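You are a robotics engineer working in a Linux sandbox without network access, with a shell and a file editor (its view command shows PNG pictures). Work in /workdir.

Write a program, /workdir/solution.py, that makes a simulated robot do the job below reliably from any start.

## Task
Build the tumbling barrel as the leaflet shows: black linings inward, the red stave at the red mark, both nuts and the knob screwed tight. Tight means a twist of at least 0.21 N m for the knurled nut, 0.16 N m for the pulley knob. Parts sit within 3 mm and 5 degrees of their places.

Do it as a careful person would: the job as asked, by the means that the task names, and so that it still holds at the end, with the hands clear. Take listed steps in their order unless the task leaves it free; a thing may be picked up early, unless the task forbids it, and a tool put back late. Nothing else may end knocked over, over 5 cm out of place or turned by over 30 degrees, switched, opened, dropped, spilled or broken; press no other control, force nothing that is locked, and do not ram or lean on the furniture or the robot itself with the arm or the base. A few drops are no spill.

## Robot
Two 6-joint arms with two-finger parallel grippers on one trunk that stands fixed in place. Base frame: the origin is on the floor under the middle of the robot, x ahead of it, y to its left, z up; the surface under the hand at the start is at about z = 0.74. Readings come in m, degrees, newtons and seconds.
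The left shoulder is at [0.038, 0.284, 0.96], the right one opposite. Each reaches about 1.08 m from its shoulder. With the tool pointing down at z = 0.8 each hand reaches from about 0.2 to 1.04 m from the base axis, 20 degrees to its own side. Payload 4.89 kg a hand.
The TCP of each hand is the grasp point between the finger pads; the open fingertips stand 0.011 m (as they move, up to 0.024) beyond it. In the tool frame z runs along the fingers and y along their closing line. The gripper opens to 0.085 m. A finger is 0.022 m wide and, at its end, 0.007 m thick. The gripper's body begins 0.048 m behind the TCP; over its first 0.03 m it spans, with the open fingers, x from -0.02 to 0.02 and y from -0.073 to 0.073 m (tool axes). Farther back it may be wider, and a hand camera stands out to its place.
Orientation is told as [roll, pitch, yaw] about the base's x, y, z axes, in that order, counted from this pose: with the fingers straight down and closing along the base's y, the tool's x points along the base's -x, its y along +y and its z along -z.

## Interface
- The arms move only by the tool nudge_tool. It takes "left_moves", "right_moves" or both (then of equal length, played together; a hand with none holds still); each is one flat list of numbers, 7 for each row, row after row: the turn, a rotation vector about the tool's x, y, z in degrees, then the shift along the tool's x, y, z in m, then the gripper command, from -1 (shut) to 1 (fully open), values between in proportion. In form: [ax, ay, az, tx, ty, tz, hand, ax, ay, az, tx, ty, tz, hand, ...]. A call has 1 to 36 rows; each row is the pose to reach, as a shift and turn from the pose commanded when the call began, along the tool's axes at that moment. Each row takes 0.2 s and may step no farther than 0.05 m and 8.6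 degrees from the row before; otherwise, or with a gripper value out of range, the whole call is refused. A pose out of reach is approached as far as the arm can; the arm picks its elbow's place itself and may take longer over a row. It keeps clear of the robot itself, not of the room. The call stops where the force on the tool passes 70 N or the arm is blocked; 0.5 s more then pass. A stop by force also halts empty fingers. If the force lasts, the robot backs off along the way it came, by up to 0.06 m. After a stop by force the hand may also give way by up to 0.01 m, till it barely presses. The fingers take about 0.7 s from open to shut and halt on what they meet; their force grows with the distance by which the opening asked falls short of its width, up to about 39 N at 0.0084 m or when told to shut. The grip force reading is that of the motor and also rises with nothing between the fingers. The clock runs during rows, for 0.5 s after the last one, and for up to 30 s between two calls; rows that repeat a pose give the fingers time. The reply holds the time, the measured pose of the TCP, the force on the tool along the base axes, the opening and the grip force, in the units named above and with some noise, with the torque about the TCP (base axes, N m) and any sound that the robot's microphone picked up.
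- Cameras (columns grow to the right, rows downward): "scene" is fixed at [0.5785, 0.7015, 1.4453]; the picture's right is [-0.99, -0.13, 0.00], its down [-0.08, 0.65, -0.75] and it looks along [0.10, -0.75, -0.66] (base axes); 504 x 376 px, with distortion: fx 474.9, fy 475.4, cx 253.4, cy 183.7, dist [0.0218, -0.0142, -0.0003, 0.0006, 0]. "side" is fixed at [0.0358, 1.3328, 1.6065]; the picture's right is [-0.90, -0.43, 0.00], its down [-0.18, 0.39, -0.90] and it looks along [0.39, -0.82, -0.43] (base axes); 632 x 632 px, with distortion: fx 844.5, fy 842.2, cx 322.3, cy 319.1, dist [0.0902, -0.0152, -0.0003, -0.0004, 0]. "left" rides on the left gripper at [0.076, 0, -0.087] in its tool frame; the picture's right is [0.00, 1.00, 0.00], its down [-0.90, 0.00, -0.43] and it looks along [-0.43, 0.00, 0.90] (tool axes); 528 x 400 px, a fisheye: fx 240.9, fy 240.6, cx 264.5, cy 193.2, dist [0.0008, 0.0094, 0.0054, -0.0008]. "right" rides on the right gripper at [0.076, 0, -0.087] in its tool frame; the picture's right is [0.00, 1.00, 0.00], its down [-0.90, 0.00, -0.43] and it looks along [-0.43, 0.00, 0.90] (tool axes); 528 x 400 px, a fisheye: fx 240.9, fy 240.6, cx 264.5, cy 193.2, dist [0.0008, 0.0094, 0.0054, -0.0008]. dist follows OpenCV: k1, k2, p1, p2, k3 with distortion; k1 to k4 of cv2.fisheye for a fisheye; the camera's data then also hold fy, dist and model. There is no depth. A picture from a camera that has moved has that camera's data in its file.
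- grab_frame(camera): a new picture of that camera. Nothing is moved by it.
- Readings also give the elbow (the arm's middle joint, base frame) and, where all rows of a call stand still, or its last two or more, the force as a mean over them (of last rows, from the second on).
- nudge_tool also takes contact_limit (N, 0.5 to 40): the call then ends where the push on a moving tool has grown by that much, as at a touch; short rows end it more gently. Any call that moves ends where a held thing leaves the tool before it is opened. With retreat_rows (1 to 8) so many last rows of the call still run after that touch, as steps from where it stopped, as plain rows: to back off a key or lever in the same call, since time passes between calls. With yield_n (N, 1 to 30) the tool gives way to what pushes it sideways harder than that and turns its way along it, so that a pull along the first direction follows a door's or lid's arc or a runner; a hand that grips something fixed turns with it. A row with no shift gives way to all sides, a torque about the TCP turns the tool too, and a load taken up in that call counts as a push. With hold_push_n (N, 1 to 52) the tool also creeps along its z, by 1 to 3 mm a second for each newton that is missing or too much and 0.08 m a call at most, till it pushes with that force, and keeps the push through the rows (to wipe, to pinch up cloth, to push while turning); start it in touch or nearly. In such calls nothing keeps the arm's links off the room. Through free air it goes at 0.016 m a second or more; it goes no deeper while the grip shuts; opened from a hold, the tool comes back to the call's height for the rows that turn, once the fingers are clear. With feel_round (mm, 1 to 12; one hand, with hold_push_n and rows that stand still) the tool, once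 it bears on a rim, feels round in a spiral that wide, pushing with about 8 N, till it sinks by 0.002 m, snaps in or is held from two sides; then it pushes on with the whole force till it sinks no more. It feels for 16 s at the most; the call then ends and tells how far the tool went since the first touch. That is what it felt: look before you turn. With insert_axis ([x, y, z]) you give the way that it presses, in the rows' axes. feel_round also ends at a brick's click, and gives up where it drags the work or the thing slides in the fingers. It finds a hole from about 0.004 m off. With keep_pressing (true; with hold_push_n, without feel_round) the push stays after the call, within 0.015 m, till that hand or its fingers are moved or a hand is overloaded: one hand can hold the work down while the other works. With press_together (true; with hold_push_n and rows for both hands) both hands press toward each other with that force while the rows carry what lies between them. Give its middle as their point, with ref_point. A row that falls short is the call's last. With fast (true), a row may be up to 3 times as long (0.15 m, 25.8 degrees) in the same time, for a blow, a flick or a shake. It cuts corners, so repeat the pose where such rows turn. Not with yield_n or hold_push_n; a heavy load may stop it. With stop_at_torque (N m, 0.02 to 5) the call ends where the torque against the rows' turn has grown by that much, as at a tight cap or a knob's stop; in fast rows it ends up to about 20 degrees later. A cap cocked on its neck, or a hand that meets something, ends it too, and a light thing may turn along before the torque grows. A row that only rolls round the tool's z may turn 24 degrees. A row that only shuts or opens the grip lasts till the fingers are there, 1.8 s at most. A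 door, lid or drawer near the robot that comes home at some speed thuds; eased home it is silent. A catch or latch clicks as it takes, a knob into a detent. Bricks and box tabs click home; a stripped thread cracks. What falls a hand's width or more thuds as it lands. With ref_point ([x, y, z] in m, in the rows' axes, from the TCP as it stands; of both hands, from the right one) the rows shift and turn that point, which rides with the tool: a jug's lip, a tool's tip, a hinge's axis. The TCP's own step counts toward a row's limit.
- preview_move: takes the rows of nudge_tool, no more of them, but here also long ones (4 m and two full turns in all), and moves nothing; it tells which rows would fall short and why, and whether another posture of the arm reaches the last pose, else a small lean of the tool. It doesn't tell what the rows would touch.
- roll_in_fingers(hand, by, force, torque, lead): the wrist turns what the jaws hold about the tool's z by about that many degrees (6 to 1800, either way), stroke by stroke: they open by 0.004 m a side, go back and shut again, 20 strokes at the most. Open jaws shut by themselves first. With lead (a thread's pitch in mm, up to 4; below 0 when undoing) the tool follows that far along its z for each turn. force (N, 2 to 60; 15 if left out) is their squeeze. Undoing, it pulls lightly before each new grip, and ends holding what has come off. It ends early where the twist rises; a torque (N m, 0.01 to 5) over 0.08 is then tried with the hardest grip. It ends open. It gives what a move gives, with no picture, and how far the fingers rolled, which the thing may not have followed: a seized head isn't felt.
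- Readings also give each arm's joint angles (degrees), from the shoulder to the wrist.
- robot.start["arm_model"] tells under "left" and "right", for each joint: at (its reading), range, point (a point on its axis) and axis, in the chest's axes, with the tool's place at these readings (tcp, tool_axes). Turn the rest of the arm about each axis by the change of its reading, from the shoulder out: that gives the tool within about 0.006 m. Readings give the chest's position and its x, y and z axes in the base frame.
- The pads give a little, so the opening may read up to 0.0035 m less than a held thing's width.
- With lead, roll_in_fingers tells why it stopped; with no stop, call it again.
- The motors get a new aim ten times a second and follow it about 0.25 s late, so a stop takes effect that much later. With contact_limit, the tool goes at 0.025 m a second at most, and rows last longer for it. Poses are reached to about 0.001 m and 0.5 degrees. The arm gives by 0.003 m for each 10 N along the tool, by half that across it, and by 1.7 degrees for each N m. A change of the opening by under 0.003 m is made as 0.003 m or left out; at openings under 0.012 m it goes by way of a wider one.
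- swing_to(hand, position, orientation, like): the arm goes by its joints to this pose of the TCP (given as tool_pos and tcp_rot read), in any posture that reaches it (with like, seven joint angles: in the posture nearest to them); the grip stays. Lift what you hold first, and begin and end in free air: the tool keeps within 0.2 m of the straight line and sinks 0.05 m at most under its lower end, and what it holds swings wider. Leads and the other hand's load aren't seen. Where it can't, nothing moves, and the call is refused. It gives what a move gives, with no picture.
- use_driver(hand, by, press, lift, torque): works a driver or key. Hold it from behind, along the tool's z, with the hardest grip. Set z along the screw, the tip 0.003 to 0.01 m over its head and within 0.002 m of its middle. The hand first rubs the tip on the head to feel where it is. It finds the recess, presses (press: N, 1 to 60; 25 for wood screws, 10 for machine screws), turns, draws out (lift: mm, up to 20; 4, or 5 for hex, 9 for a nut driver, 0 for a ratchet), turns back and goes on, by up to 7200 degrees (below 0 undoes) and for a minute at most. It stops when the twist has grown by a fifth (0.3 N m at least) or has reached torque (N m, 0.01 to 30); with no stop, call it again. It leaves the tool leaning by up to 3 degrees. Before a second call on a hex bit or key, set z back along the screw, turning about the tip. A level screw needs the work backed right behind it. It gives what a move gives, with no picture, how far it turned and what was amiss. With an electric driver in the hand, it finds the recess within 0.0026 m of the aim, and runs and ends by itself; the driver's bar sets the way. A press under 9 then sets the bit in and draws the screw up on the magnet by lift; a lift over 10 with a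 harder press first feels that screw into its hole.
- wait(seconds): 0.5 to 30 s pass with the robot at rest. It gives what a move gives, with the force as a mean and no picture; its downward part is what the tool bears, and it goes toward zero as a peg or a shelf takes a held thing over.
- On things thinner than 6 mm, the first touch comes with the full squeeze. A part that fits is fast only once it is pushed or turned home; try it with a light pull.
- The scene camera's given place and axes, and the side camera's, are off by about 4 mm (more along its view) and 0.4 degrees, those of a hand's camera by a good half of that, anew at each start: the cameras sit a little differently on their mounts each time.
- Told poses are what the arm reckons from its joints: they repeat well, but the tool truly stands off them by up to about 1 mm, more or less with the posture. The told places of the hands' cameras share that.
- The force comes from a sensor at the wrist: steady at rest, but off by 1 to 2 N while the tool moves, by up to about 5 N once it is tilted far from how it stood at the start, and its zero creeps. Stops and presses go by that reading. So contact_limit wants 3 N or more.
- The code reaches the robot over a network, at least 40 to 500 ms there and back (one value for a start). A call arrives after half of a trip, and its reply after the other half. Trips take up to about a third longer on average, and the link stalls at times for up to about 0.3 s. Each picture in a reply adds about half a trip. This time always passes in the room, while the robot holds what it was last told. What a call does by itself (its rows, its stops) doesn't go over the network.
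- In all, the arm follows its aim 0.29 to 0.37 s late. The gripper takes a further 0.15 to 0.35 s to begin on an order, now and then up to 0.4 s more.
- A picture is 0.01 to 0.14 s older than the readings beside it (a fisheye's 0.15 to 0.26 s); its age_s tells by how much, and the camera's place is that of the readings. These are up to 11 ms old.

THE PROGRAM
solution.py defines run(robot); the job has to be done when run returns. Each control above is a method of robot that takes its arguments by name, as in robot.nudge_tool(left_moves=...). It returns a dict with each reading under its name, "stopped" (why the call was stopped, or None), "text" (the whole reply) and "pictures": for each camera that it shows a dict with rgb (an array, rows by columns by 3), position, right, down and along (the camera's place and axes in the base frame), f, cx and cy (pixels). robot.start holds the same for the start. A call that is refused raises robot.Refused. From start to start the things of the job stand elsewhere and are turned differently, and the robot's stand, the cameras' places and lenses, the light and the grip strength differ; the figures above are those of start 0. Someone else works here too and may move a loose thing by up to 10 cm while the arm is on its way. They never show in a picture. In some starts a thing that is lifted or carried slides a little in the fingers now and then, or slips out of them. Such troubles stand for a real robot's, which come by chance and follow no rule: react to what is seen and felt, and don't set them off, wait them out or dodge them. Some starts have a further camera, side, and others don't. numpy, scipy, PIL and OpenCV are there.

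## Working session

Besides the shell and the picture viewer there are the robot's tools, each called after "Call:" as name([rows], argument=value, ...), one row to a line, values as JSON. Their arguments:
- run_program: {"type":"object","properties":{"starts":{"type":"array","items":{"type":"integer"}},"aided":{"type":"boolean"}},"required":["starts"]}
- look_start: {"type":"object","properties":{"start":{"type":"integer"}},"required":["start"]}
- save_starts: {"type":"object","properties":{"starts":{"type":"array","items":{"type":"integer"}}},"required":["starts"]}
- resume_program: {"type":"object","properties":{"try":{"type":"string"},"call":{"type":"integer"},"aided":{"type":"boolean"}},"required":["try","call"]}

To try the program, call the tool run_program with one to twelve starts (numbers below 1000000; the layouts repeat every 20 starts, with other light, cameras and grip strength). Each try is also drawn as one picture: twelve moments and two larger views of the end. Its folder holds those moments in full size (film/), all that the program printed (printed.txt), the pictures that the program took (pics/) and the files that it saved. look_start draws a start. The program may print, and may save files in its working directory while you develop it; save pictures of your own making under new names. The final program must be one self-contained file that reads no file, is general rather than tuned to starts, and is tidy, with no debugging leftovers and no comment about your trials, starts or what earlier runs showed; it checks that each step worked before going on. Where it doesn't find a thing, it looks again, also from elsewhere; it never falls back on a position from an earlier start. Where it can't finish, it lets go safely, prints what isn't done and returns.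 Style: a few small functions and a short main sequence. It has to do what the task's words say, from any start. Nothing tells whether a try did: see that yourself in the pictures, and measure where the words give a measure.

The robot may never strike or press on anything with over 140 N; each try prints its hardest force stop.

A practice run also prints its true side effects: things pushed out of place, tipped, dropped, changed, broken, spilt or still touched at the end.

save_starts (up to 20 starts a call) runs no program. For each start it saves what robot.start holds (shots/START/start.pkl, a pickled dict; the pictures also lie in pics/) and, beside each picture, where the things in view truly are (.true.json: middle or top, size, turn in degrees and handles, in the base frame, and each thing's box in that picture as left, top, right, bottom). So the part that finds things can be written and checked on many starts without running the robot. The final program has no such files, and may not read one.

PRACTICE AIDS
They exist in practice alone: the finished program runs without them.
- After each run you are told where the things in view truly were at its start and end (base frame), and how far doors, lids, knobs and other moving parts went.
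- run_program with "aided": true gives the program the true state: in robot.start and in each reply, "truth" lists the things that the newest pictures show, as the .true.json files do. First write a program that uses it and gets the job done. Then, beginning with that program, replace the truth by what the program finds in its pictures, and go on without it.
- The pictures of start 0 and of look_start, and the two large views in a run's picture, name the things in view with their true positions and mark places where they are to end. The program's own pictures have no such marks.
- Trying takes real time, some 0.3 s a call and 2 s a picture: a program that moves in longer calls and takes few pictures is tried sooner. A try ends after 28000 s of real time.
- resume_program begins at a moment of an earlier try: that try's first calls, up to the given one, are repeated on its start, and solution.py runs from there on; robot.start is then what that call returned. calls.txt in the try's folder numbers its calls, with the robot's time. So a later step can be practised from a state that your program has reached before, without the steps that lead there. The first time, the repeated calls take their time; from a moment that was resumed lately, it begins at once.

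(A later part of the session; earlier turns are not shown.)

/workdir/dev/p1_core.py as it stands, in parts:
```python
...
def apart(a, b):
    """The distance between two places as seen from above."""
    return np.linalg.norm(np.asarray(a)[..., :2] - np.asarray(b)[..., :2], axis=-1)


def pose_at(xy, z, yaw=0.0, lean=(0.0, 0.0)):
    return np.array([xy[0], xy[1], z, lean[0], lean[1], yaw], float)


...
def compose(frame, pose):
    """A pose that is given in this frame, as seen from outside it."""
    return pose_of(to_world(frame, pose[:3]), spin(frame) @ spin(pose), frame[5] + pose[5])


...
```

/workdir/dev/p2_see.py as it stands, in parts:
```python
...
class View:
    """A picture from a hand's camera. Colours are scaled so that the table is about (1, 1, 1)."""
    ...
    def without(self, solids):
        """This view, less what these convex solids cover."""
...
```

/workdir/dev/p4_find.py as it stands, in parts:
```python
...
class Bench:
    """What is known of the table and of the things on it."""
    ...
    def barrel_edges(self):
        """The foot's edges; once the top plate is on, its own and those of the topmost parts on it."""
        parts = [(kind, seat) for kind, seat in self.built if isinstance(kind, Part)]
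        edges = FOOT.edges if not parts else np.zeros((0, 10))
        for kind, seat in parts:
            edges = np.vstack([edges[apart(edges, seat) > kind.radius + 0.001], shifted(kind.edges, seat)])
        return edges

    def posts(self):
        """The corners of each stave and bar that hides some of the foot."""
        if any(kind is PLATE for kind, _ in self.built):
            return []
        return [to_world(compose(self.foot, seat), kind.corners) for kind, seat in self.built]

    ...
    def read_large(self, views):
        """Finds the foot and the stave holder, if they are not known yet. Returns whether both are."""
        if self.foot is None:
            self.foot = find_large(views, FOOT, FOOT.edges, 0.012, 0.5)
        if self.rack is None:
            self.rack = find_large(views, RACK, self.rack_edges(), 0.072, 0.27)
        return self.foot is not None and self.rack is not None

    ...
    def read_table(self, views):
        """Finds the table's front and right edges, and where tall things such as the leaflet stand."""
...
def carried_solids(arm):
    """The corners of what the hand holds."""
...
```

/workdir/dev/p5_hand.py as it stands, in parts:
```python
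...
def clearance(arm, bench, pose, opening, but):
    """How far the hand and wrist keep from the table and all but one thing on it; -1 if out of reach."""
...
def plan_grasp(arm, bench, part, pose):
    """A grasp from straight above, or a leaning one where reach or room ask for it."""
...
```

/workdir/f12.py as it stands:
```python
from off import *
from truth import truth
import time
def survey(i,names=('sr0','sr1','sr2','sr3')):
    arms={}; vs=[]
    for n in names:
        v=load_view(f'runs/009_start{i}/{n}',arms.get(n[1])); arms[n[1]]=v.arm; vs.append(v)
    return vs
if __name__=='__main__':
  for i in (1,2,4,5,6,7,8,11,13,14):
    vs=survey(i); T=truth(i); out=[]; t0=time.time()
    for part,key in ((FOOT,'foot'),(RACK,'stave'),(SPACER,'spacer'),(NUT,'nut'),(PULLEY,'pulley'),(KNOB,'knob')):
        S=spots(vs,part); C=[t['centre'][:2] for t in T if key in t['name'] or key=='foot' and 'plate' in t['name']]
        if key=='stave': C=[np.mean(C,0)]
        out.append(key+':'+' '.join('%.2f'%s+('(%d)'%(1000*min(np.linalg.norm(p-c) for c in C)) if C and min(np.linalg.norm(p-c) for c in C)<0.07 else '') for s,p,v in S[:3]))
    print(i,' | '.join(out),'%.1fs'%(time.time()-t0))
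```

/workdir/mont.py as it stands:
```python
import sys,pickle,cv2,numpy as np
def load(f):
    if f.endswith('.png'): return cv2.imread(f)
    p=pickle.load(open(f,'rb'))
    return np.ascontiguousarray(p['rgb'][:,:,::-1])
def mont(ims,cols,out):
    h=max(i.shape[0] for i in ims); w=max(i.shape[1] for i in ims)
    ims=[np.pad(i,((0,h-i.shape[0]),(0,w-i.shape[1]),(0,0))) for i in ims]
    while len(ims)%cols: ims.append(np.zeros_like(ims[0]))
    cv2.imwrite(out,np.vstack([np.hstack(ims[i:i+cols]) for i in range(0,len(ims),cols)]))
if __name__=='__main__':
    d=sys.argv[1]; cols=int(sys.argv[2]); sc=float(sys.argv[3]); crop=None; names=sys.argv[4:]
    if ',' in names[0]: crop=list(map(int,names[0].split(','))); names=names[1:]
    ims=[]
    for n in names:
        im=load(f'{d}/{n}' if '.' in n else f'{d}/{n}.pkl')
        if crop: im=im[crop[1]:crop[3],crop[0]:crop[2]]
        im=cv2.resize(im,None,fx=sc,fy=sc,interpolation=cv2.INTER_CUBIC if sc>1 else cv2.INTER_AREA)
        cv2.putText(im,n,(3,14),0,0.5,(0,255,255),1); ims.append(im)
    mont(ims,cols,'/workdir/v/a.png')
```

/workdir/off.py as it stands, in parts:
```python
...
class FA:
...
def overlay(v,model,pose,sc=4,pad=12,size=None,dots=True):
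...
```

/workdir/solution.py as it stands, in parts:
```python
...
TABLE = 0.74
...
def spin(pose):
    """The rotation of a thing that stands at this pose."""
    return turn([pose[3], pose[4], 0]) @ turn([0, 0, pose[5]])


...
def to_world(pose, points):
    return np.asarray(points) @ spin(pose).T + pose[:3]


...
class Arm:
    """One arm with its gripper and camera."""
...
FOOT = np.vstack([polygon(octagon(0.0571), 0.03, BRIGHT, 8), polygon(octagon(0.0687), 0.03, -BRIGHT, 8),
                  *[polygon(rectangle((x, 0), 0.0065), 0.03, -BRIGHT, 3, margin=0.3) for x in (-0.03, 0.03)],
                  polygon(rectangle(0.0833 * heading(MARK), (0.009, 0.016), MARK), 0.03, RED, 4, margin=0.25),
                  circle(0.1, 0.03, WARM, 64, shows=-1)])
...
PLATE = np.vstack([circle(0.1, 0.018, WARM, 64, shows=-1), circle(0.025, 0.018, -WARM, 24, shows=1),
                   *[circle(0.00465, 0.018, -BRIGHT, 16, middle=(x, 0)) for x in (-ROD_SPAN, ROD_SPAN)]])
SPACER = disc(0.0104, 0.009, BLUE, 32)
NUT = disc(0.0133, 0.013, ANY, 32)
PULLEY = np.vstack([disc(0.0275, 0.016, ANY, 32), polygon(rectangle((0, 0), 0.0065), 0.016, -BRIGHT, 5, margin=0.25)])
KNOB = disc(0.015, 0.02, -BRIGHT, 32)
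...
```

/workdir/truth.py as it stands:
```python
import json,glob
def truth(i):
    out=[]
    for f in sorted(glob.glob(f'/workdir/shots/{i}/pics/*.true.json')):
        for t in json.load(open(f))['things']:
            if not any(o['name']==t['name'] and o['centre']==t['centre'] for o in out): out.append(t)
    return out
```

```bash
cd /workdir && cat > dev/dbg.py <<'E'


# ---- development only
import pickle, time, sys, io, traceback
np.set_printoptions(suppress=True,precision=4,linewidth=170)
KINDS={k.name:k for k in (FOOT,PLATE,RACK,SPACER,NUT,PULLEY,KNOB,STAVE,BAR)}
class D: log=None; views=[]; calls=0; t=0; truth=None; bench=None; step=''; states={}; arms=None
def mm(p): return '[%.1f %.1f %.1f|%.1f %.1f %.1f]'%(*(np.asarray(p[:3])*1000),*p[3:6])
def log(*a): D.log.write('%d %.0f '%(D.calls,D.t)+' '.join(map(str,a))+'\n'); D.log.flush()
def freeze(x):
    if isinstance(x,(Part,Post)): return ('KIND',x.name)
    if isinstance(x,(list,tuple)): return type(x)(freeze(y) for y in x)
    if isinstance(x,dict): return {k:freeze(v) for k,v in x.items()}
    return x.copy() if isinstance(x,np.ndarray) else x
def thaw(x):
    if isinstance(x,tuple) and len(x)==2 and isinstance(x[0],str) and x[0]=='KIND': return KINDS[x[1]]
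    if isinstance(x,(list,tuple)): return type(x)(thaw(y) for y in x)
    if isinstance(x,dict): return {k:thaw(v) for k,v in x.items()}
    return x
class Spy:
    def __init__(s,r): s.r=r; s.start=r.start; s.Refused=r.Refused
    def __getattr__(s,n):
        f=getattr(s.r,n)
        def g(**k):
            r=f(**k); D.calls+=1; D.t=r.get('t',D.t)
            if 'truth' in r and n=='grab_frame': T=r['truth']; D.truth=T['things'] if isinstance(T,dict) else T
            if r.get('stopped'): log('   STOP',r['stopped'][:200])
            snd={k:v for k,v in r.items() if 'sound' in k or 'hear' in k}
            if snd and any(snd.values()): log('   SOUND',snd)
            if 'feel_round' in k: log('   TEXT',r['text'][:400].replace('\n',' '))
            return r
        return g
_look=look
def look(arm):
    v=_look(arm); who=sys._getframe(1).f_code.co_name; b=D.bench
    lens={k:x for k,x in v.lens.items() if k!='rgb'}
    D.views.append(dict(n=len(D.views),call=D.calls,t=D.t,who=who,step=D.step,side=arm.side,pose=arm.pose,width=arm.width,err=arm.camera_error,tint=arm.tint,lens=lens,
        png=cv2.imencode('.png',v.lens['rgb'])[1].tobytes(),load=freeze(arm.load),truth=D.truth,bench=freeze({k:x for k,x in b.__dict__.items() if k not in('ever_bare','to_tall')})))
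    s=''
    if arm.load is not None and D.truth:
        kind,held=arm.load; h=kind.length if isinstance(kind,Post) else {'top plate':.072,'knob':.02}.get(kind.name,kind.height)
        c=to_world(compose(arm.pose,held),[0,0,h/2]); key={'pulley':'belt'}.get(kind.name,kind.name)
        T=[t for t in D.truth if key in t['name'] and 'holder' not in t['name']]
        if T:
            t=min(T,key=lambda t:np.linalg.norm(t['centre']-c)); s='held truth off %s tilt %s'%((((t['centre']-c)@spin(arm.pose))*1000).round(1),t['tilt'])
    log(' look',len(D.views)-1,who,mm(arm.pose),s); return v
_fit=fit
def fit(views,model,pose,*a,**k):
    p,m=_fit(views,model,pose,*a,**k); who=sys._getframe(1).f_code.co_name
    if who!='<genexpr>': log('  fit',who,'m%.2f'%m,'d',mm(p-pose),'' if not k.get('calibrate') else 'cam '+mm(views[0].arm.camera_error)+' at '+mm(p))
    return p,m
_search=search
def search(views,model,pose,*a,**k):
    p,m=_search(views,model,pose,*a,**k); log('  search',sys._getframe(1).f_code.co_name,'m%.2f'%m,'d',mm(p-pose),'at',mm(p)); return p,m
_feel=Arm.feel
def feel(s,pose,*a,**k):
    r=_feel(s,pose,*a,**k); log('  feel',sys._getframe(1).f_code.co_name,mm(s.pose-pose),'F',s.force,'w',s.width); return r
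Arm.feel=feel
_play=Arm.play
def play(s,poses,**k):
    r=_play(s,poses,**k); who=sys._getframe(1).f_code.co_name
    if who=='screw': log('   turn yaw %.0f z %.1f T %.2f F'%(s.pose[5],s.pose[2]*1000,s.twist),s.force,s.width)
    if who=='grip' and s.opening==0: log('  grip',s.width,'F',s.force)
    return r
Arm.play=play
def traced(name):
    f=globals()[name]
    def g(*a,**k):
        try: r=f(*a,**k)
        except Trouble as e: log('  TROUBLE in',name,e); raise
        log('  '+name,'->',mm(r) if isinstance(r,np.ndarray) and len(r)==6 else r); return r
    globals()[name]=g
for _n in ('plan_grasp','screw','free_spot','regrip','slide_foot','recover'): traced(_n)
_read_loose=Bench.read_loose
def read_loose(s,v): _read_loose(s,v); log('  loose',*[k.name+str((p[:2]*1000).round()) for k,p in s.loose])
Bench.read_loose=read_loose
_carry=carry_out
def carry_out(step,bench):
    i=D.index=D.index+1
    if i<RESUME[1]: return
    if i>STOP_AFTER: raise KeyboardInterrupt
    D.bench=bench; D.step='%d %s'%(i,step[0]); log('STEP',D.step)
    D.states[i]=freeze(dict(calls=D.calls,bench=bench.__dict__,arms=[{k:v for k,v in a.__dict__.items() if k!='robot'} for a in D.arms]))
    return _carry(step,bench)
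_plan=plan
def plan(left,right,bench):
    D.arms=left,right; steps=_plan(left,right,bench)
    if RESUME[0]:
        st=thaw(pickle.load(open('/workdir/runs/%s/dev.pkl'%RESUME[0],'rb'))['states'][RESUME[1]]); D.calls=st['calls']
        stock=bench.stock; bench.__dict__.update(st['bench']); bench.stock=[x for x in stock if any(np.allclose(x[1],y[1]) for y in bench.stock)]
        for a,d in zip(D.arms,st['arms']): a.__dict__.update(d)
    return steps
_run=run
def run(robot):
    D.log=open('log.txt','w'); D.views=[]; D.states={}; D.calls=0; D.index=-1; D.truth=None
    try: _run(Spy(robot))
    except KeyboardInterrupt: print('dev stop')
    except Exception: print(traceback.format_exc()[-900:])
    finally: pickle.dump(dict(views=D.views,states=D.states),open('dev.pkl','wb')); print('calls',D.calls,'t',D.t,'views',len(D.views))
E
cat > mk.sh <<'E'
#!/bin/bash
# mk.sh [resume_dir step] [stop_after]
cd /workdir
( cat dev/p[0-9]_*.py dev/dbg.py; echo "RESUME=(${1:+\"$1\"}${1:-None} ,${2:-0})" | sed 's/"\([^"]*\)"[^ ]* /"\1"/'; echo "STOP_AFTER=${3:-99}" ) > solution.py
tail -2 solution.py; python3 -m pyflakes solution.py 2>/dev/null | grep -v redefinition; python3 -c "import solution"
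if [ -n "$1" ]; then python3 -c "
import pickle;print('call',pickle.load(open('runs/$1/dev.pkl','rb'))['states'][$2]['calls'])"; fi
E
chmod +x mk.sh; ./mk.sh
cat > f15.py <<'E'
from f12 import *
class R: start=pickle.load(open('shots/0/start.pkl','rb'))
for i in (1,2,4,5,6,7,8,11,13,14):
    vs=survey(i,('sl0','sl1','sr0','sr1','sr2','sr3')); t0=time.time()
    b=Bench(); ok=b.read_large(vs); b.read_loose(vs); b.read_table(vs); a=Arm(R,'right'); a.wall=b.wall
    out=[]
    for part,pose in b.loose:
        try:
            g=plan_grasp(a,b,part,pose); out.append('%s %.2f,%.2f y%.0f l%.0f c%.0f'%(part.name[:4],*pose[:2],g[5],np.hypot(*g[3:5]),1000*clearance(a,b,g,part.width+.022,pose)))
        except Trouble as e: out.append(str(e))
    print(i,ok,'front %.3f wall %.3f'%(b.front,b.wall),'|'.join(out),'%.1fs'%(time.time()-t0))
E
python3 f15.py
```

```text
RESUME=(None ,0)
STOP_AFTER=99
1 True front 0.542 wall -0.587 top  0.84,-0.26 y-3 l0 c89|knob 0.84,-0.42 y-50 l15 c22|spac 0.58,-0.09 y20 l0 c62|pull 0.62,-0.45 y-40 l15 c22|spac 0.60,0.08 y30 l0 c55|nut 0.62,-0.27 y-50 l0 c25|nut 0.62,-0.21 y60 l0 c22 4.5s
2 True front 0.390 wall -0.693 top  0.60,-0.36 y3 l0 c67|nut 0.44,-0.39 y-20 l0 c30|nut 0.46,-0.30 y-0 l0 c31|pull 0.85,-0.40 y-10 l0 c62|spac 0.43,-0.08 y20 l0 c21|knob 0.71,-0.53 y-20 l0 c20|spac 0.44,-0.19 y10 l0 c37 3.5s
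4 True front 0.590 wall -0.593 top  0.87,-0.26 y-83 l0 c72|nut 0.69,-0.33 y-20 l0 c20|spac 0.68,-0.06 y20 l0 c64|spac 0.71,-0.39 y-30 l0 c22|nut 0.69,-0.19 y10 l0 c64|pull 0.80,-0.47 y-90 l15 c14|knob 0.99,-0.42 y-30 l15 c27 3.4s
5 True front 0.395 wall -0.590 top  0.67,-0.26 y-20 l0 c89|nut 0.45,-0.39 y-20 l0 c45|pull 0.56,-0.46 y-50 l15 c25|nut 0.46,-0.16 y20 l0 c66|spac 0.77,0.08 y30 l0 c10|knob 0.65,-0.51 y-70 l25 c20|spac 0.41,0.02 y40 l0 c60 4.4s
6 True front 0.492 wall -0.590 top  0.73,-0.25 y3 l0 c89|spac 0.53,0.18 y40 l0 c16|nut 0.72,-0.45 y-50 l15 c20|spac 0.54,-0.07 y20 l0 c63|pull 0.80,-0.50 y-70 l25 c22|nut 0.58,-0.35 y-10 l0 c40|knob 0.79,-0.42 y-50 l15 c22 4.1s
7 True front 0.588 wall -0.593 top  0.85,-0.26 y-0 l0 c89|nut 0.68,-0.10 y20 l0 c31|nut 0.63,-0.35 y-10 l0 c66|spac 0.69,-0.18 y10 l0 c26|spac 0.63,-0.22 y10 l0 c41|pull 0.90,-0.53 y-70 l35 c20|knob 0.92,-0.41 y-10 l0 c15 4.0s
8 True front 0.538 wall -0.688 top  0.82,-0.33 y-2 l0 c71|nut 0.66,-0.42 y-10 l0 c36|nut 0.60,-0.37 y-10 l0 c40|knob 0.82,-0.48 y-60 l0 c21|spac 0.61,0.08 y30 l0 c35|pull 0.68,-0.53 y-20 l0 c22|spac 0.56,-0.19 y10 l0 c66 3.9s
11 True front 0.393 wall -0.593 top  0.67,-0.25 y-13 l0 c89|nut 0.45,-0.33 y-10 l0 c24|pull 0.50,-0.44 y-20 l0 c12|nut 0.46,-0.25 y10 l0 c22|spac 0.47,0.09 y30 l0 c21|spac 0.48,-0.18 y20 l0 c23|knob 0.86,-0.33 y30 l0 c11 3.3s
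13 True front 0.388 wall -0.647 top  0.65,-0.31 y-2 l0 c83|nut 0.46,-0.38 y-10 l0 c41|spac 0.45,-0.28 y0 l0 c26|spac 0.43,-0.08 y30 l0 c45|pull 0.63,-0.51 y-30 l15 c25|nut 0.49,-0.28 y0 l0 c31|knob 0.81,-0.37 y-10 l0 c40 3.9s
14 True front 0.540 wall -0.642 top  0.83,-0.32 y83 l0 c78|nut 0.66,-0.42 y-10 l0 c51|spac 0.60,-0.07 y20 l0 c66|spac 0.69,-0.23 y10 l0 c37|nut 0.64,-0.31 y-0 l0 c47|knob 0.85,-0.49 y-30 l15 c23|pull 0.61,-0.54 y-70 l15 c20 4.0s
```

Call:
run_program(starts=[2], aided=true)

```text
start 2: the program ran to its end; ended at 1212 s after 679 calls; force stops 0; side effects: none; picture: runs/018_start2/film.png
truly, at the start (base frame, m): barrel foot middle [0.585, -0.131, 0.824], turned -86.0 degrees; barrel stave middle [0.491, 0.197, 0.806], turned 73.0 degrees; barrel stave middle [0.539, 0.183, 0.806], turned 73.0 degrees; barrel stave middle [0.586, 0.168, 0.806], turned 73.0 degrees; barrel stave middle [0.634, 0.153, 0.806], turned 73.0 degrees; red hatch stave middle [0.467, 0.121, 0.806], turned 73.0 degrees; barrel stave middle [0.515, 0.106, 0.806], turned 73.0 degrees; barrel stave middle [0.563, 0.091, 0.806], turned 73.0 degrees; barrel stave middle [0.611, 0.077, 0.806], turned 73.0 degrees; lifter bar middle [0.544, 0.249, 0.8], turned -107.0 degrees; lifter bar middle [0.62, 0.226, 0.8], turned -107.0 degrees; barrel top plate middle [0.605, -0.362, 0.776], turned -87.0 degrees; nylon spacer middle [0.44, -0.192, 0.744], turned 139.0 degrees; nylon spacer middle [0.437, -0.081, 0.744], turned 179.0 degrees; belt pulley middle [0.853, -0.394, 0.748], turned 163.0 degrees; knurled nut middle [0.461, -0.302, 0.746], turned 81.0 degrees
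truly, at the end (base frame, m): barrel foot middle [0.586, -0.131, 0.824], turned -86.0 degrees; barrel stave middle [0.567, -0.191, 0.812], turned 162.0 degrees; barrel stave middle [0.646, -0.152, 0.812], turned -108.0 degrees; barrel stave middle [0.605, -0.071, 0.812], turned -18.0 degrees; barrel stave middle [0.527, -0.112, 0.812], turned 71.0 degrees; red hatch stave middle [0.53, -0.16, 0.812], turned 117.0 degrees; barrel stave middle [0.615, -0.188, 0.812], turned -153.0 degrees; barrel stave middle [0.642, -0.103, 0.812], turned -63.0 degrees; barrel stave middle [0.557, -0.076, 0.812], turned 27.0 degrees; lifter bar middle [0.584, -0.102, 0.806], turned -86.0 degrees; lifter bar middle [0.588, -0.161, 0.806], turned -86.0 degrees; barrel top plate middle [0.587, -0.131, 0.9], turned -86.0 degrees; nylon spacer middle [0.58, -0.046, 0.886], turned 150.0 degrees; nylon spacer middle [0.592, -0.216, 0.886], turned -176.0 degrees; belt pulley middle [0.587, -0.131, 0.914], turned -175.0 degrees; knurled nut middle [0.592, -0.216, 0.897], turned 178.0 degrees
the top plate: the top plate is no longer where it was; trying again
the pulley: the pulley does not go home; trying again
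The barrel is built.
calls 679 t 1211.7 views 77
```

```bash
cd /workdir && grep -v "turn yaw" runs/018_start2/log.txt | cut -c1-150 | sed -n '1,60p'
```

```text
0 0 STEP 0 finding the parts
3 3  look 0 overview [599.6 219.8 1060.2|0.0 0.0 0.0] 
6 7  look 1 overview [839.8 199.9 1060.5|0.0 0.0 0.0] 
10 14  look 2 overview [550.4 -330.2 1060.0|0.0 0.0 0.0] 
15 21  look 3 overview [840.6 -329.4 1059.6|0.0 0.0 0.0] 
20 27  look 4 overview [800.1 -49.4 1059.9|0.0 0.0 0.0] 
23 31  look 5 overview [550.0 -0.4 1059.9|0.0 0.0 0.0] 
23 31   search find_large m0.30 d [-2.5 2.7 0.0|0.0 0.0 10.2] at [595.0 -362.3 740.0|0.0 0.0 10.2]
23 31   search find_large m0.93 d [0.6 1.2 0.0|0.0 0.0 274.1] at [580.6 -131.3 740.0|0.0 0.0 274.1]
23 31   search find_large m0.16 d [-4.8 -7.7 0.0|0.0 0.0 199.3] at [592.7 102.3 740.0|0.0 0.0 199.3]
23 31   search find_large m0.53 d [-9.9 -46.3 0.0|0.0 0.0 342.4] at [550.1 138.7 740.0|0.0 0.0 342.4]
23 31   search find_large m0.16 d [52.3 39.6 0.0|0.0 0.0 255.0] at [604.8 424.6 740.0|0.0 0.0 255.0]
23 31   search find_large m0.25 d [-38.7 40.9 0.0|0.0 0.0 207.3] at [653.8 508.4 740.0|0.0 0.0 207.3]
23 31   search find_large m0.97 d [-0.8 1.7 0.0|0.0 0.0 92.7] at [599.2 -363.3 740.0|0.0 0.0 92.7]
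23 31   search find_large m0.68 d [-3.7 -2.8 0.0|0.0 0.0 91.4] at [578.8 -137.8 740.0|0.0 0.0 91.4]
23 31   search find_large m0.22 d [-3.1 -8.9 0.0|0.0 0.0 102.3] at [601.9 91.1 740.0|0.0 0.0 102.3]
23 31   loose top plate[ 599. -363.] nut[ 455. -303.] nut[ 435. -393.] spacer[433. -83.] pulley[ 848. -395.] spacer[ 435. -193.] knob[ 713. -528.]
23 31 STEP 1 bringing the foot within reach
26 40  look 6 measure_barrel [597.0 -156.5 939.7|-0.1 -0.2 -55.9] 
31 47  look 7 measure_barrel [528.1 -161.0 1020.2|0.1 -0.2 28.8] 
34 52  look 8 measure_barrel [568.2 -104.2 940.5|-0.1 0.3 113.9] 
34 52   fit measure_barrel m0.94 d [4.4 0.1 0.0|0.0 0.0 0.2] cam [-1.8 -0.7 -0.4|-0.2 -0.4 -0.2] at [585.0 -131.2 740.0|0.0 0.0 274.3]
34 52 STEP 2 finding the staves
38 63  look 9 measure_barrel [565.1 -153.9 940.3|0.0 -0.3 -131.4] 
41 68  look 10 measure_barrel [543.8 -87.9 1019.7|-0.1 -0.2 -46.4] 
44 73  look 11 measure_barrel [608.5 -112.7 939.8|0.2 -0.1 38.6] 
44 73   fit measure_barrel m0.93 d [0.6 0.3 0.0|0.0 0.0 0.2] cam [1.4 -0.5 -2.7|0.1 -0.3 -0.5] at [585.6 -130.9 740.0|0.0 0.0 274.4]
47 77  look 12 measure_rack [600.2 138.2 1020.2|0.2 0.1 -0.1] 
47 77   fit measure_rack m0.56 d [1.0 -1.4 0.0|0.0 0.0 0.4] 
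47 77 STEP 3 a lifter bar
50 84  look 13 draw_post [543.8 249.2 916.3|0.2 -0.1 -107.2] 
50 84   fit draw_post m0.63 d [0.1 0.6 0.0|0.0 0.0 -0.0] 
52 87   feel close_on [-0.4 -0.4 0.1|0.2 -0.2 -0.1] F [-0.3 -0.3  0.5] w 0.0336
53 89   grip 0.012 F [-0.3 -0.1  0.2]
57 95  look 14 line_up [583.4 -101.3 1039.9|-0.2 -0.1 -85.6] held truth off [-0.5 -0.5  0.1] tilt 0
57 95   fit barrel_has_moved m0.98 d [-0.1 -0.3 0.0|0.0 0.0 0.2] 
59 102   feel set_post [0.1 -0.4 0.1|-0.2 -0.1 -0.0] F [0.2 0.2 0.3] w 0.012
61 107    STOP stopped in row 14 (left hand): the force on the tool changed by as much as was asked; the commanded pose now lies on the row's line, as
61 107   feel press_home [0.2 -0.2 4.1|-0.2 -0.1 -0.0] F [ 0.8 -0.2  0.9] w 0.012
63 110 STEP 4 a lifter bar
68 116  look 15 draw_post [620.4 225.8 915.5|0.2 0.0 -107.2] 
68 116   fit draw_post m0.42 d [0.3 0.1 0.0|0.0 0.0 0.2] 
70 120   feel close_on [0.5 -0.0 0.2|0.2 0.0 -0.1] F [ 0.3 -0.2  0.6] w 0.0336
71 121   grip 0.012 F [ 0.2 -0.1  0.9]
77 130  look 16 line_up [588.6 -161.6 1040.0|0.3 0.0 -85.4] held truth off [ 0.6 -0.6  1. ] tilt 0
77 130   fit barrel_has_moved m0.98 d [0.2 -0.3 0.0|0.0 0.0 0.1] 
79 137   feel set_post [0.3 0.1 -0.1|0.3 0.0 0.2] F [0.3 0.5 0.1] w 0.012
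81 142    STOP stopped in row 14 (left hand): the force on the tool changed by as much as was asked; the commanded pose now lies on the row's line, as
81 142   feel press_home [-0.1 -0.4 3.1|0.3 0.0 0.2] F [-0.2  0.2  1.4] w 0.012
83 144 STEP 5 a stave
88 151  look 17 draw_post [468.5 121.3 927.8|0.0 0.0 -107.1] 
88 151   fit draw_post m0.44 d [0.0 1.1 0.0|0.0 0.0 0.2] 
90 154   feel close_on [0.5 0.1 -0.3|0.0 0.0 0.0] F [0.3 0.  0.4] w 0.0336
91 156   grip 0.0101 F [0.3 0.3 0.4]
95 162  look 18 line_up [529.7 -159.3 1039.9|-0.1 0.2 -63.4] held truth off [ 0.3 -0.7  1.1] tilt 0
95 162   fit barrel_has_moved m0.96 d [-0.1 -0.3 0.0|0.0 0.0 0.4] 
97 169   feel set_post [0.6 0.2 -0.1|-0.1 0.2 -0.3] F [ 0.3 -0.1 -0.2] w 0.0101
99 174    STOP stopped in row 14 (left hand): the force on the tool changed by as much as was asked; the commanded pose now lies on the row's line, as
99 174   feel press_home [0.4 0.2 3.2|-0.1 0.2 -0.3] F [ 0.2 -0.2  1.1] w 0.0101
101 176 STEP 6 a stave
```

View /workdir/runs/018_start2/film.png

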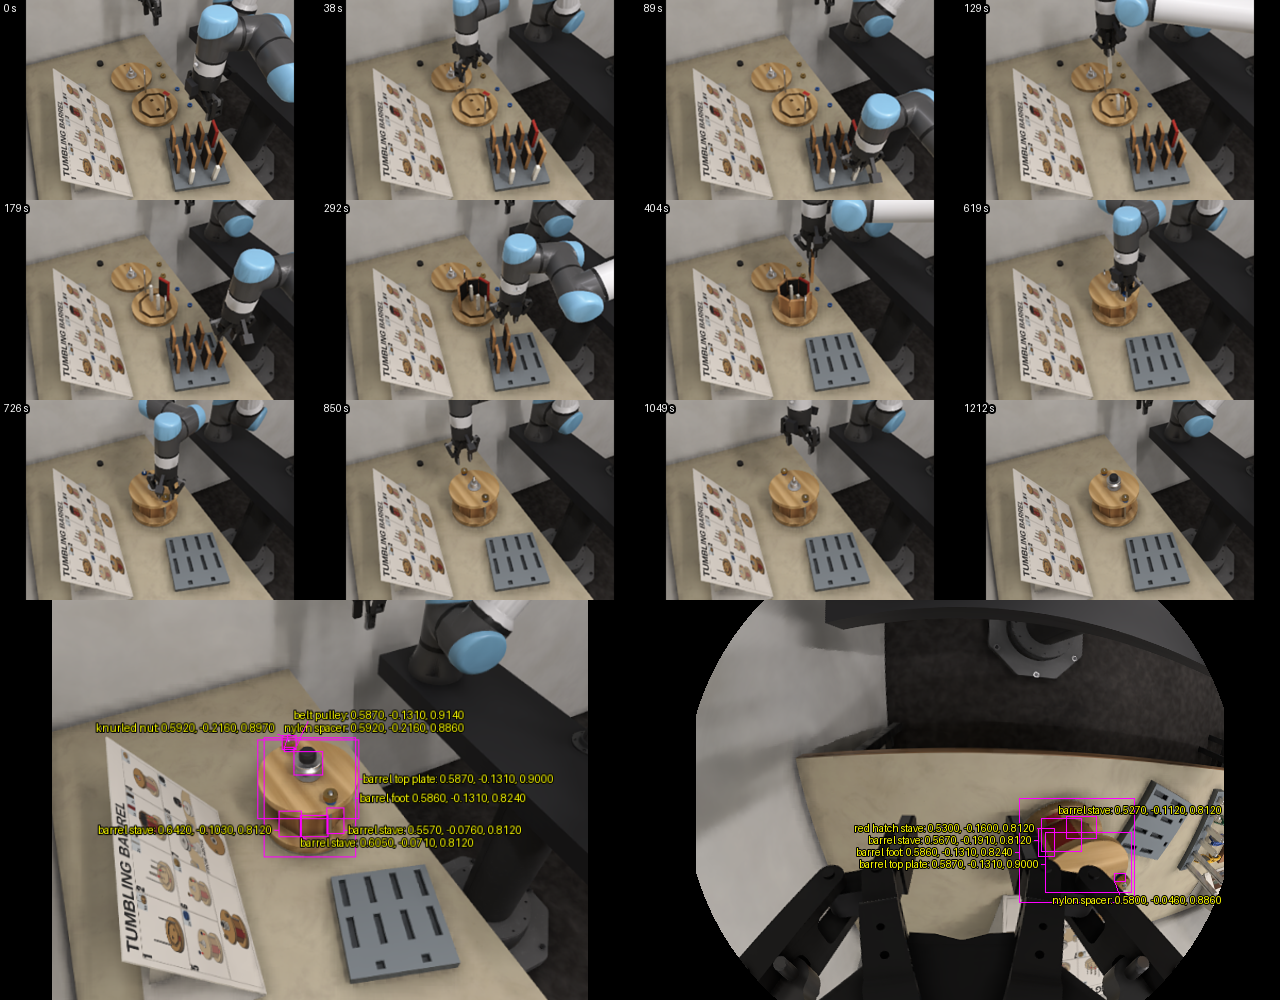

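```bash
cd /workdir && cat > lg.sh <<'E'
#!/bin/bash
# lg.sh run first_step last_step
awk -v a=$2 -v b=$3 '/STEP/{s=$4} s>=a&&s<=b' /workdir/runs/$1/log.txt | grep -v "changed by as much" | sed 's/  */ /g;s/-0\.0\b/0/g;s/\b0\.0\b/0/g' | cut -c1-${4:-140}
E
chmod +x lg.sh; ./lg.sh 018_start2 6 12 | grep -E "fit|press_home|held" | cut -d' ' -f3- | sed 's/look.*held/held/' | paste - - - - | cut -c1-260;  ./lg.sh 018_start2 13 16
```

```text
fit draw_post m0.48 d [0.1 0.8 0|0 0 0.1] 	held truth off [-0.7 0. 0.7] tilt 0	fit barrel_has_moved m0.97 d [0.1 -0.4 0|0 0 0] 	feel press_home [0.5 -0.4 3.8|0.2 0 -0.1] F [ 0. -0.5 0.9] w 0.0101
fit draw_post m0.49 d [0.2 0.9 0|0 0 0] 	held truth off [-0.1 -0.2 0.5] tilt 0	fit barrel_has_moved m0.99 d [0.5 -0.6 0|0 0 -0.2] 	feel press_home [0.7 -0.7 3.3|0.1 0 0.3] F [-0.4 0.5 4.7] w 0.0101
fit draw_post m0.48 d [0.1 0.4 0|0 0 -0.1] 	held truth off [ 1.1 -0.4 0.7] tilt 0	fit barrel_has_moved m0.85 d [0.2 -0.2 0|0 0 -0.1] 	feel press_home [0 -0.6 3.0|-0.3 -0.2 0.3] F [-0.1 -0.5 1.5] w 0.0101
fit draw_post m0.41 d [0.2 0.8 0|0 0 0] 	held truth off [ 0. -0. -0.7] tilt 0	fit barrel_has_moved m0.95 d [0.5 -0.1 0|0 0 -0.3] 	feel press_home [0.4 -0.4 4.6|0.2 0.1 0.3] F [ 0. -0.3 1.2] w 0.0101
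fit draw_post m0.47 d [0.1 0 0|0 0 0] 	held truth off [-1.7 -0.2 0.4] tilt 0	fit barrel_has_moved m0.94 d [0.5 0 0|0 0 0.2] 	feel press_home [-0.1 -1.0 3.6|0.2 -0.1 -0.3] F [ 0.1 -0.3 2.1] w 0.0101
fit draw_post m0.65 d [0.5 0.9 0|0 0 -0.1] 	held truth off [-0.9 0.4 0.5] tilt 0	fit barrel_has_moved m0.95 d [0.6 -0.4 0|0 0 0.1] 	feel press_home [0.4 0 4.1|0.2 0.1 0.2] F [ 0.6 -1.2 1.4] w 0.0101
fit draw_post m0.75 d [0.1 0.6 0|0 0 -0.2] 	held truth off [ 1. -0.3 -0.6] tilt 0	fit barrel_has_moved m0.53 d [-0.1 0.2 0|0 0 5.3] 	held truth off [ 0.4 0.1 -0.2] tilt 0
held truth off [ 0.4 -0.5 -0.8] tilt 0	held truth off [-0.1 0.7 0.1] tilt 0	fit measure_barrel m0.67 d [-0.1 -0.5 0|0 0 0] 	feel press_home [0.5 0.1 4.3|0 0.1 0.1] F [ 0.4 -0.4 1.2] w 0.0101
243 440 STEP 13 clearing the left hand
244 445 STEP 14 the top plate
249 451 look 36 measure_barrel [564.1 -97.7 1050.2|0.1 -0.2 -56.3] 
252 456 look 37 measure_barrel [550.8 -150.1 1050.0|0 -0.1 28.6] 
257 463 look 38 measure_barrel [601.7 -168.1 1049.9|0 -0.1 113.9] 
257 463 fit measure_barrel m0.49 d [-0.4 -0.4 0|0 0 -0.5] 
257 463 plan_grasp -> [599.2 -363.3 787.6|0 0 2.7]
262 472 look 39 pick_up [599.1 -362.0 847.5|0.1 -0.3 2.6] 
262 472 search sight m0.10 d [14.4 -2.9 0|0 0 9.4] at [613.6 -366.2 740.0|0 0 102.1]
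270 484 look 40 measure_barrel [562.9 -98.2 1049.9|0.2 0 -56.2] 
273 489 look 41 measure_barrel [549.6 -150.7 1049.8|0.1 0.3 28.6] 
278 496 look 42 measure_barrel [601.1 -168.0 1050.1|0.2 -0.2 113.8] 
278 496 fit measure_barrel m0.49 d [-0.1 0.2 0|0 0 0.1] 
278 496 recover -> None
283 505 look 43 measure_barrel [562.6 -98.3 1049.9|0.3 0.1 -56.2] 
286 510 look 44 measure_barrel [549.4 -150.3 1049.5|-0.1 0.3 28.5] 
291 517 look 45 measure_barrel [600.9 -168.1 1049.5|0 0 113.5] 
291 517 fit measure_barrel m0.50 d [-0.1 -0.1 0|0 0 -0.2] 
296 525 look 46 overview [549.4 -329.5 1059.9|0 -0.3 -0.2] 
301 531 look 47 overview [840.7 -330.9 1060.2|0 -0.3 -0.2] 
306 538 look 48 overview [801.1 -50.3 1060.6|-0.1 -0.3 -0.1] 
309 542 look 49 overview [550.5 0.3 1059.6|-0.1 -0.3 -0.1] 
309 542 search find_large m0.97 d [0.9 -0.6 0|0 0 92.4] at [643.4 -420.6 740.0|0 0 92.4]
309 542 search find_large m0.30 d [16.2 -14.1 0|0 0 47.1] at [591.2 -134.1 740.0|0 0 47.1]
309 542 loose top plate[ 643. -421.] nut[ 460. -303.] nut[ 440. -390.] spacer[438. -83.] pulley[ 853. -393.] spacer[ 440. -193.] knob[ 718. 
309 542 plan_grasp -> [643.4 -420.6 787.6|0 0 2.4]
314 551 look 50 pick_up [643.5 -420.2 847.8|0 -0.1 2.1] 
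314 551 search sight m0.81 d [-0.4 0.1 0|0 0 -0.3] at [643.1 -420.4 740.0|0 0 92.1]
316 554 feel close_on [0 0.5 0.1|0 -0.1 -0.3] F [-0.5 0. 0.4] w 0.0524
317 556 grip 0.0297 F [-0.4 0.8 0.3]
323 564 look 51 line_up [584.8 -131.2 999.5|0.1 -0.3 3.8] held truth off [1.1 0.2 0.2] tilt 0
326 573 feel press_home [1.0 0.6 3.8|0 -0.3 -0.2] F [-1.4 0.7 -2.4] w 0.0297
328 576 STEP 15 a spacer
328 576 plan_grasp -> [440.0 -192.5 764.9|0 0 10.0]
333 582 look 52 pick_up [440.5 -192.5 825.3|0 0.3 9.8] 
333 582 search sight m0.69 d [0.2 0 0|0 0 0] at [440.2 -192.5 740.0|0 0 0]
335 585 feel close_on [0.6 0.4 0.5|0 0.3 -0.2] F [-0.5 0. -0.3] w 0.044
336 587 grip 0.0216 F [-0.6 0.3 -0.1]
342 595 look 53 line_up [580.0 -46.5 1000.2|-0.1 0.6 23.6] held truth off [-0.3 -0.1 0.1] tilt 0
342 595 fit barrel_has_moved m0.74 d [1.4 0.6 0|0 0 -0.2] 
345 600 look 54 measure_barrel [563.2 -98.1 1050.6|-0.3 0.2 -56.0] held truth off [ 0.3 -0. -0.3] tilt 1
350 607 look 55 measure_barrel [550.5 -150.7 1050.3|0.1 0.3 28.7] held truth off [ 0.1 -0.1 1. ] tilt 0
355 614 look 56 measure_barrel [601.4 -168.4 1049.8|-0.2 0 113.7] held truth off [-0.2 -0.4 0.5] tilt 0
355 614 fit measure_barrel m0.78 d [1.1 0.6 0|0 0 0.4] 
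361 627 feel press_home [-0.4 0 4.1|-0.2 0 -0.2] F [-0.4 0.4 1. ] w 0.0216
363 629 STEP 16 a spacer
363 629 plan_grasp -> [437.5 -82.5 764.9|0 0 0]
366 634 look 57 pick_up [437.3 -82.8 825.2|0 0.3 0.1] 
366 634 search sight m0.62 d [-0.3 1.4 0|0 0 0] at [437.2 -81.1 740.0|0 0 0]
368 637 feel close_on [0.3 -0.3 0.7|0 0.3 0.1] F [-0.9 0.3 0.1] w 0.0431
369 639 grip 0.0221 F [-1.2 0.8 0.4]
375 647 look 58 line_up [593.3 -216.3 999.8|0.2 0.4 9.5] held truth off [0. 0.2 0.8] tilt 0
375 647 fit barrel_has_moved m0.57 d [-0.1 0.7 0|0 0 0.3] 
378 652 feel press_home [-0.1 -0.3 27.9|0 0 0.1] F [-1.7 0. 0.3] w 0.0221
379 655 feel press_home [0 0.2 4.0|0 0 0] F [-0.6 -0.1 1.1] w 0.0221
```

```bash
cd /workdir && ./lg.sh 018_start2 17 26 | grep -v -E "regrip|grip 0|plan_grasp|close_on" | awk '/turn yaw/{printf "%s/%s ", $5,$9; next} {print}' | cut -c1-400
```

```text
381 658 STEP 17 a nut
384 663 look 59 pick_up [440.1 -390.1 824.7|-0.1 0 -19.9] 
384 663 search sight m0.92 d [0 -0.3 0|0 0 0] at [440.0 -390.3 740.0|0 0 0]
391 678 look 60 line_up [580.1 -46.5 999.7|0.2 0.1 174.2] held truth off [ 92.3 267.1 -234.9] tilt 0
391 678 fit barrel_has_moved m0.62 d [0.3 0 0|0 0 1.0] 
394 682 feel press_home [0 -0.2 12.4|0 0.2 -0.1] F [-1.2 -0.1 -0.7] w 0.0277
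395 684 feel press_home [-0.6 0 4.6|-0.1 0 0] F [-0.6 0.4 0.3] w 0.0277
-131/0.03 -131/0.03 -131/0.01 -131/0.01 -131/0.01 -76/0.01 425 749 screw -> (np.float64(1800.0), 0.04)
427 751 STEP 18 a nut
432 759 look 61 pick_up [460.3 -303.0 824.6|0.1 -0.4 0] 
432 759 search sight m0.87 d [0.5 0.9 0|0 0 0] at [460.5 -301.6 740.0|0 0 0]
441 775 look 62 line_up [592.0 -216.3 1000.3|0.3 -0.1 159.2] held truth off [-0.5 0.4 -0.3] tilt 0
441 775 fit barrel_has_moved m0.58 d [-0.2 0.5 0|0 0 -0.6] 
444 780 feel press_home [0.3 0.5 13.7|0.2 -0.2 -0.2] F [-1.4 -0.2 0.1] w 0.0277
445 781 feel press_home [-0.7 -0.1 13.1|0 0 0] F [-1.8 -0.2 -0.1] w 0.0277
446 785 STOP stopped in row 3 (right hand): it sank and bears again, or is held from two sides; the commanded pose is now the measured one
446 785 TEXT t: 785.2 left_tool_pos: [0.352, 0.4505, 1.06] left_tcp_rot: [0.1, -0.2, -0.5] left_ft_force: [0.7, -0.9, 0.7] left_mean force: 
447 787 feel press_home [0 0 4.3|0 0 0.1] F [-0.5 0.3 0.7] w 0.0272
-148/0.02 -148/0.00 -148/0.02 157/0.02 -148/0.02 -148/0.02 -91/0.01 474 848 screw -> (np.float64(1800.0), 0.02)
476 850 STEP 19 tightening a nut
480 860 look 63 tighten_nut [580.1 -46.1 994.9|-0.1 0.1 178.5] 
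480 860 fit barrel_has_moved m0.51 d [0.1 -0.3 0|0 0 0.1] 
482 864 feel tighten_nut [0.7 0.2 -0.2|-0.1 0.1 -0.1] F [-0.6 0.7 0.5] w 0.042
138/0.04 98/0.02 58/0.03 18/-0.05 -22/-0.01 -61/0.00 -102/0.01 -132/0.02 139/0.04 496 886 screw -> (np.float64(350.0), 0.07)
498 888 STEP 20 tightening a nut
501 892 look 64 tighten_nut [592.5 -215.7 995.7|-0.1 0.3 162.3] 
501 892 fit barrel_has_moved m0.65 d [-0.9 1.0 0|0 0 -0.2] 
503 895 feel tighten_nut [0.2 0.4 0.2|0.1 0 -0.1] F [-1. 0.2 -0.1] w 0.0417
122/0.04 116/0.01 77/0.03 37/0.00 -4/0.01 -43/0.04 -49/0.00 -89/0.02 -129/0.04 157/0.04 116/0.07 112/0.05 107/0.09 103/0.06 99/0.06 94/0.09 90/0.09 86/0.06 82/0.07 78/0.07 74/0.10 529 930 screw -> (np.float64(379.7142857142858), 0.11)
531 932 STEP 21 tightening a nut
534 938 look 65 tighten_nut [580.2 -46.2 995.7|0 -0.1 178.6] 
534 938 fit barrel_has_moved m0.63 d [0.2 0.1 0|0 0 0.4] 
536 941 feel tighten_nut [0.2 -0.3 0.2|0 0 0] F [-1.1 0.3 0.2] w 0.0417
139/0.12 116/0.16 99/0.21 89/0.21 79/0.26 75/0.35 543 950 screw -> (np.float64(104.0), 0.36)
545 952 STEP 22 tightening a nut
548 957 look 66 tighten_nut [592.7 -215.5 996.0|0 -0.1 162.4] 
548 957 fit barrel_has_moved m0.71 d [-0.1 0.8 0|0 0 0.1] 
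550 960 feel tighten_nut [-0.3 0 0.5|0 -0.1 0] F [-0.9 0.7 0.2] w 0.0412
123/0.28 552 963 screw -> (np.float64(40.0), 0.30000000000000004)
554 966 STEP 23 tightening a nut
559 972 look 67 tighten_nut [580.2 -46.3 994.6|0.2 0.1 178.6] 
559 972 fit barrel_has_moved m0.64 d [0 -0.1 0|0 0 0.2] 
561 975 feel tighten_nut [0.6 -0.2 -0.5|0.2 0.1 0] F [-0.4 1.1 0.7] w 0.0417
139/0.47 563 978 screw -> (np.float64(40.0), 0.49)
565 981 STEP 24 the pulley
568 988 look 68 pick_up [852.3 -393.2 821.1|0.1 0 -10.2] 
568 988 search sight m0.80 d [0.4 -1.2 0|0 0 64.3] at [852.9 -393.7 740.0|0 0 64.3]
577 1002 look 69 line_up [585.7 -130.6 1000.0|-0.1 0 19.6] held truth off [ 0. -0.5 0.7] tilt 0
577 1002 fit barrel_has_moved m0.67 d [-0.3 0.7 0|0 0 0] 
580 1008 feel press_home [0.2 0.5 16.5|0 -0.3 -0.2] F [-0.7 1.2 0.1] w 0.056
581 1010 feel press_home [0 0 16.5|0 0 0] F [0.2 1.1 0.4] w 0.056
582 1017 STOP stopped in row 3 (right hand): it sank and bears again, or is held from two sides; the commanded pose is now the measured one
582 1017 TEXT t: 1016.7 left_tool_pos: [0.352, 0.4505, 1.06] left_tcp_rot: [0.1, -0.2, -0.5] left_ft_force: [0.6, -0.6, -0.1] left_mean forc
583 1018 feel press_home [0.1 -0.1 16.2|0.1 0 -0.1] F [-0.8 0.3 0.9] w 0.056
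584 1026 STOP stopped in row 3 (right hand): it sank and bears again, or is held from two sides; the commanded pose is now the measured one
584 1026 TEXT t: 1025.8 left_tool_pos: [0.3521, 0.4505, 1.0599] left_tcp_rot: [0.1, -0.2, -0.5] left_ft_force: [0.3, -0.7, 0.1] left_mean fo
585 1027 feel press_home [-0.1 0.1 16.0|0 -0.1 0] F [-1.2 0.4 0.5] w 0.056
587 1030 free_spot -> [ 0.4461 -0.2711 0.74 ]
589 1038 feel set_aside [-0.1 -0.4 3.8|-0.2 0 -0.2] F [-1. 0.8 0.3] w 0.056
594 1045 look 70 measure_barrel [563.8 -97.6 1050.5|0 0.2 -55.9] 
597 1050 look 71 measure_barrel [551.2 -150.7 1049.6|0.2 0.3 29.0] 
600 1055 look 72 measure_barrel [602.2 -167.2 1050.3|0.2 0.3 113.9] 
600 1055 fit measure_barrel m0.68 d [-0.3 -0.1 0|0 0 -0.1] 
600 1055 recover -> None
603 1062 look 73 pick_up [446.0 -271.1 820.7|0.2 0 0.1] 
603 1062 search sight m0.88 d [-0.3 0 0|0 0 8.5] at [445.7 -271.5 740.0|0 0 84.1]
610 1073 look 74 line_up [585.9 -130.8 1000.0|0.3 0.2 10.5] held truth off [0.2 0.7 0.2] tilt 0
610 1073 fit barrel_has_moved m0.69 d [0 -0.2 0|0 0 0] 
615 1083 feel press_home [0.6 -0.1 4.1|0 0 0.3] F [-0.9 0.7 0.7] w 0.056
617 1086 STEP 25 the knob
622 1093 look 75 pick_up [717.3 -527.5 824.1|0.1 -0.1 -20.0] 
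622 1093 search sight m0.62 d [-3.2 -0.8 0|0 0 0] at [714.3 -528.3 740.0|0 0 0]
631 1110 look 76 line_up [586.1 -131.2 999.9|0.2 0 164.3] 
631 1110 fit barrel_has_moved m0.65 d [0.4 0 0|0 0 0.3] 
634 1115 feel press_home [1.5 -0.2 7.7|0.2 -0.2 0.1] F [ 1.5 -0.2 -1.3] w 0.0336
635 1116 feel press_home [0.4 0 4.0|0 -0.1 0] F [ 1.7 -0.8 0.2] w 0.0333
-139/0.02 -139/0.01 -139/0.02 -139/0.02 -139/0.00 -85/0.02 -126/0.01 131/0.04 91/0.02 51/0.02 11/0.03 -29/0.01 -69/0.01 -109/0.00 -139/0.26 676 1204 screw -> (np.float64(2150.0), 0.27)
678 1207 STEP 26 clearing the right hand
```

```bash
cd /workdir && cat >> off.py <<'E'
KINDS={k.name:k for k in (FOOT,PLATE,RACK,SPACER,NUT,PULLEY,KNOB,STAVE,BAR)}
def thaw(x):
    if isinstance(x,tuple) and len(x)==2 and isinstance(x[0],str) and x[0]=='KIND': return KINDS[x[1]]
    if isinstance(x,(list,tuple)): return type(x)(thaw(y) for y in x)
    if isinstance(x,dict): return {k:thaw(v) for k,v in x.items()}
    return x
def records(run): return pickle.load(open(glob.glob(f'/workdir/runs/{run}*/dev.pkl')[0],'rb'))['views']
def revive(r):
    a=FA(r['err'],r['tint'],r['side']); a.pose=r['pose']; a.width=r['width']; a.load=thaw(r['load'])
    v=View(a,dict(r['lens'],rgb=cv2.imdecode(np.frombuffer(r['png'],np.uint8),1)))
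    b=Bench(); b.__dict__.update(thaw(r['bench'])); return v,b
def true_of(r,name,near):
    T=[t for t in r['truth'] or [] if name in t['name'] and 'holder' not in t['name']]
    return min(T,key=lambda t:apart(t['centre'],near)) if T else None
def label(im,s): cv2.putText(im,str(s),(3,14),0,0.5,(0,255,255),1); return im
def mm(p): return '[%.1f %.1f %.1f|%.1f %.1f %.1f]'%(*(np.asarray(p[:3])*1000),*p[3:6])
E
python3 - <<'E'
from off import *
R=records('018_start2'); ims=[]
for n,part,p in ((68,PULLEY,pose_at((.8529,-.3937),TABLE,64.3)),(73,PULLEY,pose_at((.4457,-.2715),TABLE,84.1)),(75,KNOB,pose_at((.7143,-.5283),TABLE)),(52,SPACER,pose_at((.4402,-.1925),TABLE))):
    v,b=revive(R[n]); ims.append(label(overlay(v,part.edges,p,size=380),n))
for n in (32,36,37,63):
    v,b=revive(R[n]); v=v.without(carried_solids(v.arm)+b.posts()); ims.append(label(overlay(v,b.barrel_edges(),b.foot,size=380),n))
mont(ims,4,'v/a.png')
E
grep -m1 "changed by" runs/018_start2/log.txt; cat runs/018_start2/calls.txt | sed -n '61p'; python3 -c "
import pickle;s=pickle.load(open('/workdir/shots/0/start.pkl','rb'));print(list(s))"
```

```text
61 107    STOP stopped in row 14 (left hand): the force on the tool changed by as much as was asked; the commanded pose now lies on the row's line, as far along as the tool got
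61 107.1 s nudge_tool
['stopped', 'text', 't', 'left_tool_pos', 'left_tcp_rot', 'left_ft_force', 'left_torque', 'left_grip_width', 'left_gripper_force', 'left_joint angles', 'left_elbow', 'right_tool_pos', 'right_tcp_rot', 'right_ft_force', 'right_torque', 'right_grip_width', 'right_gripper_force', 'right_joint angles', 'right_elbow', 'chest position', 'chest axes', 'pictures', 'arm_model']
```

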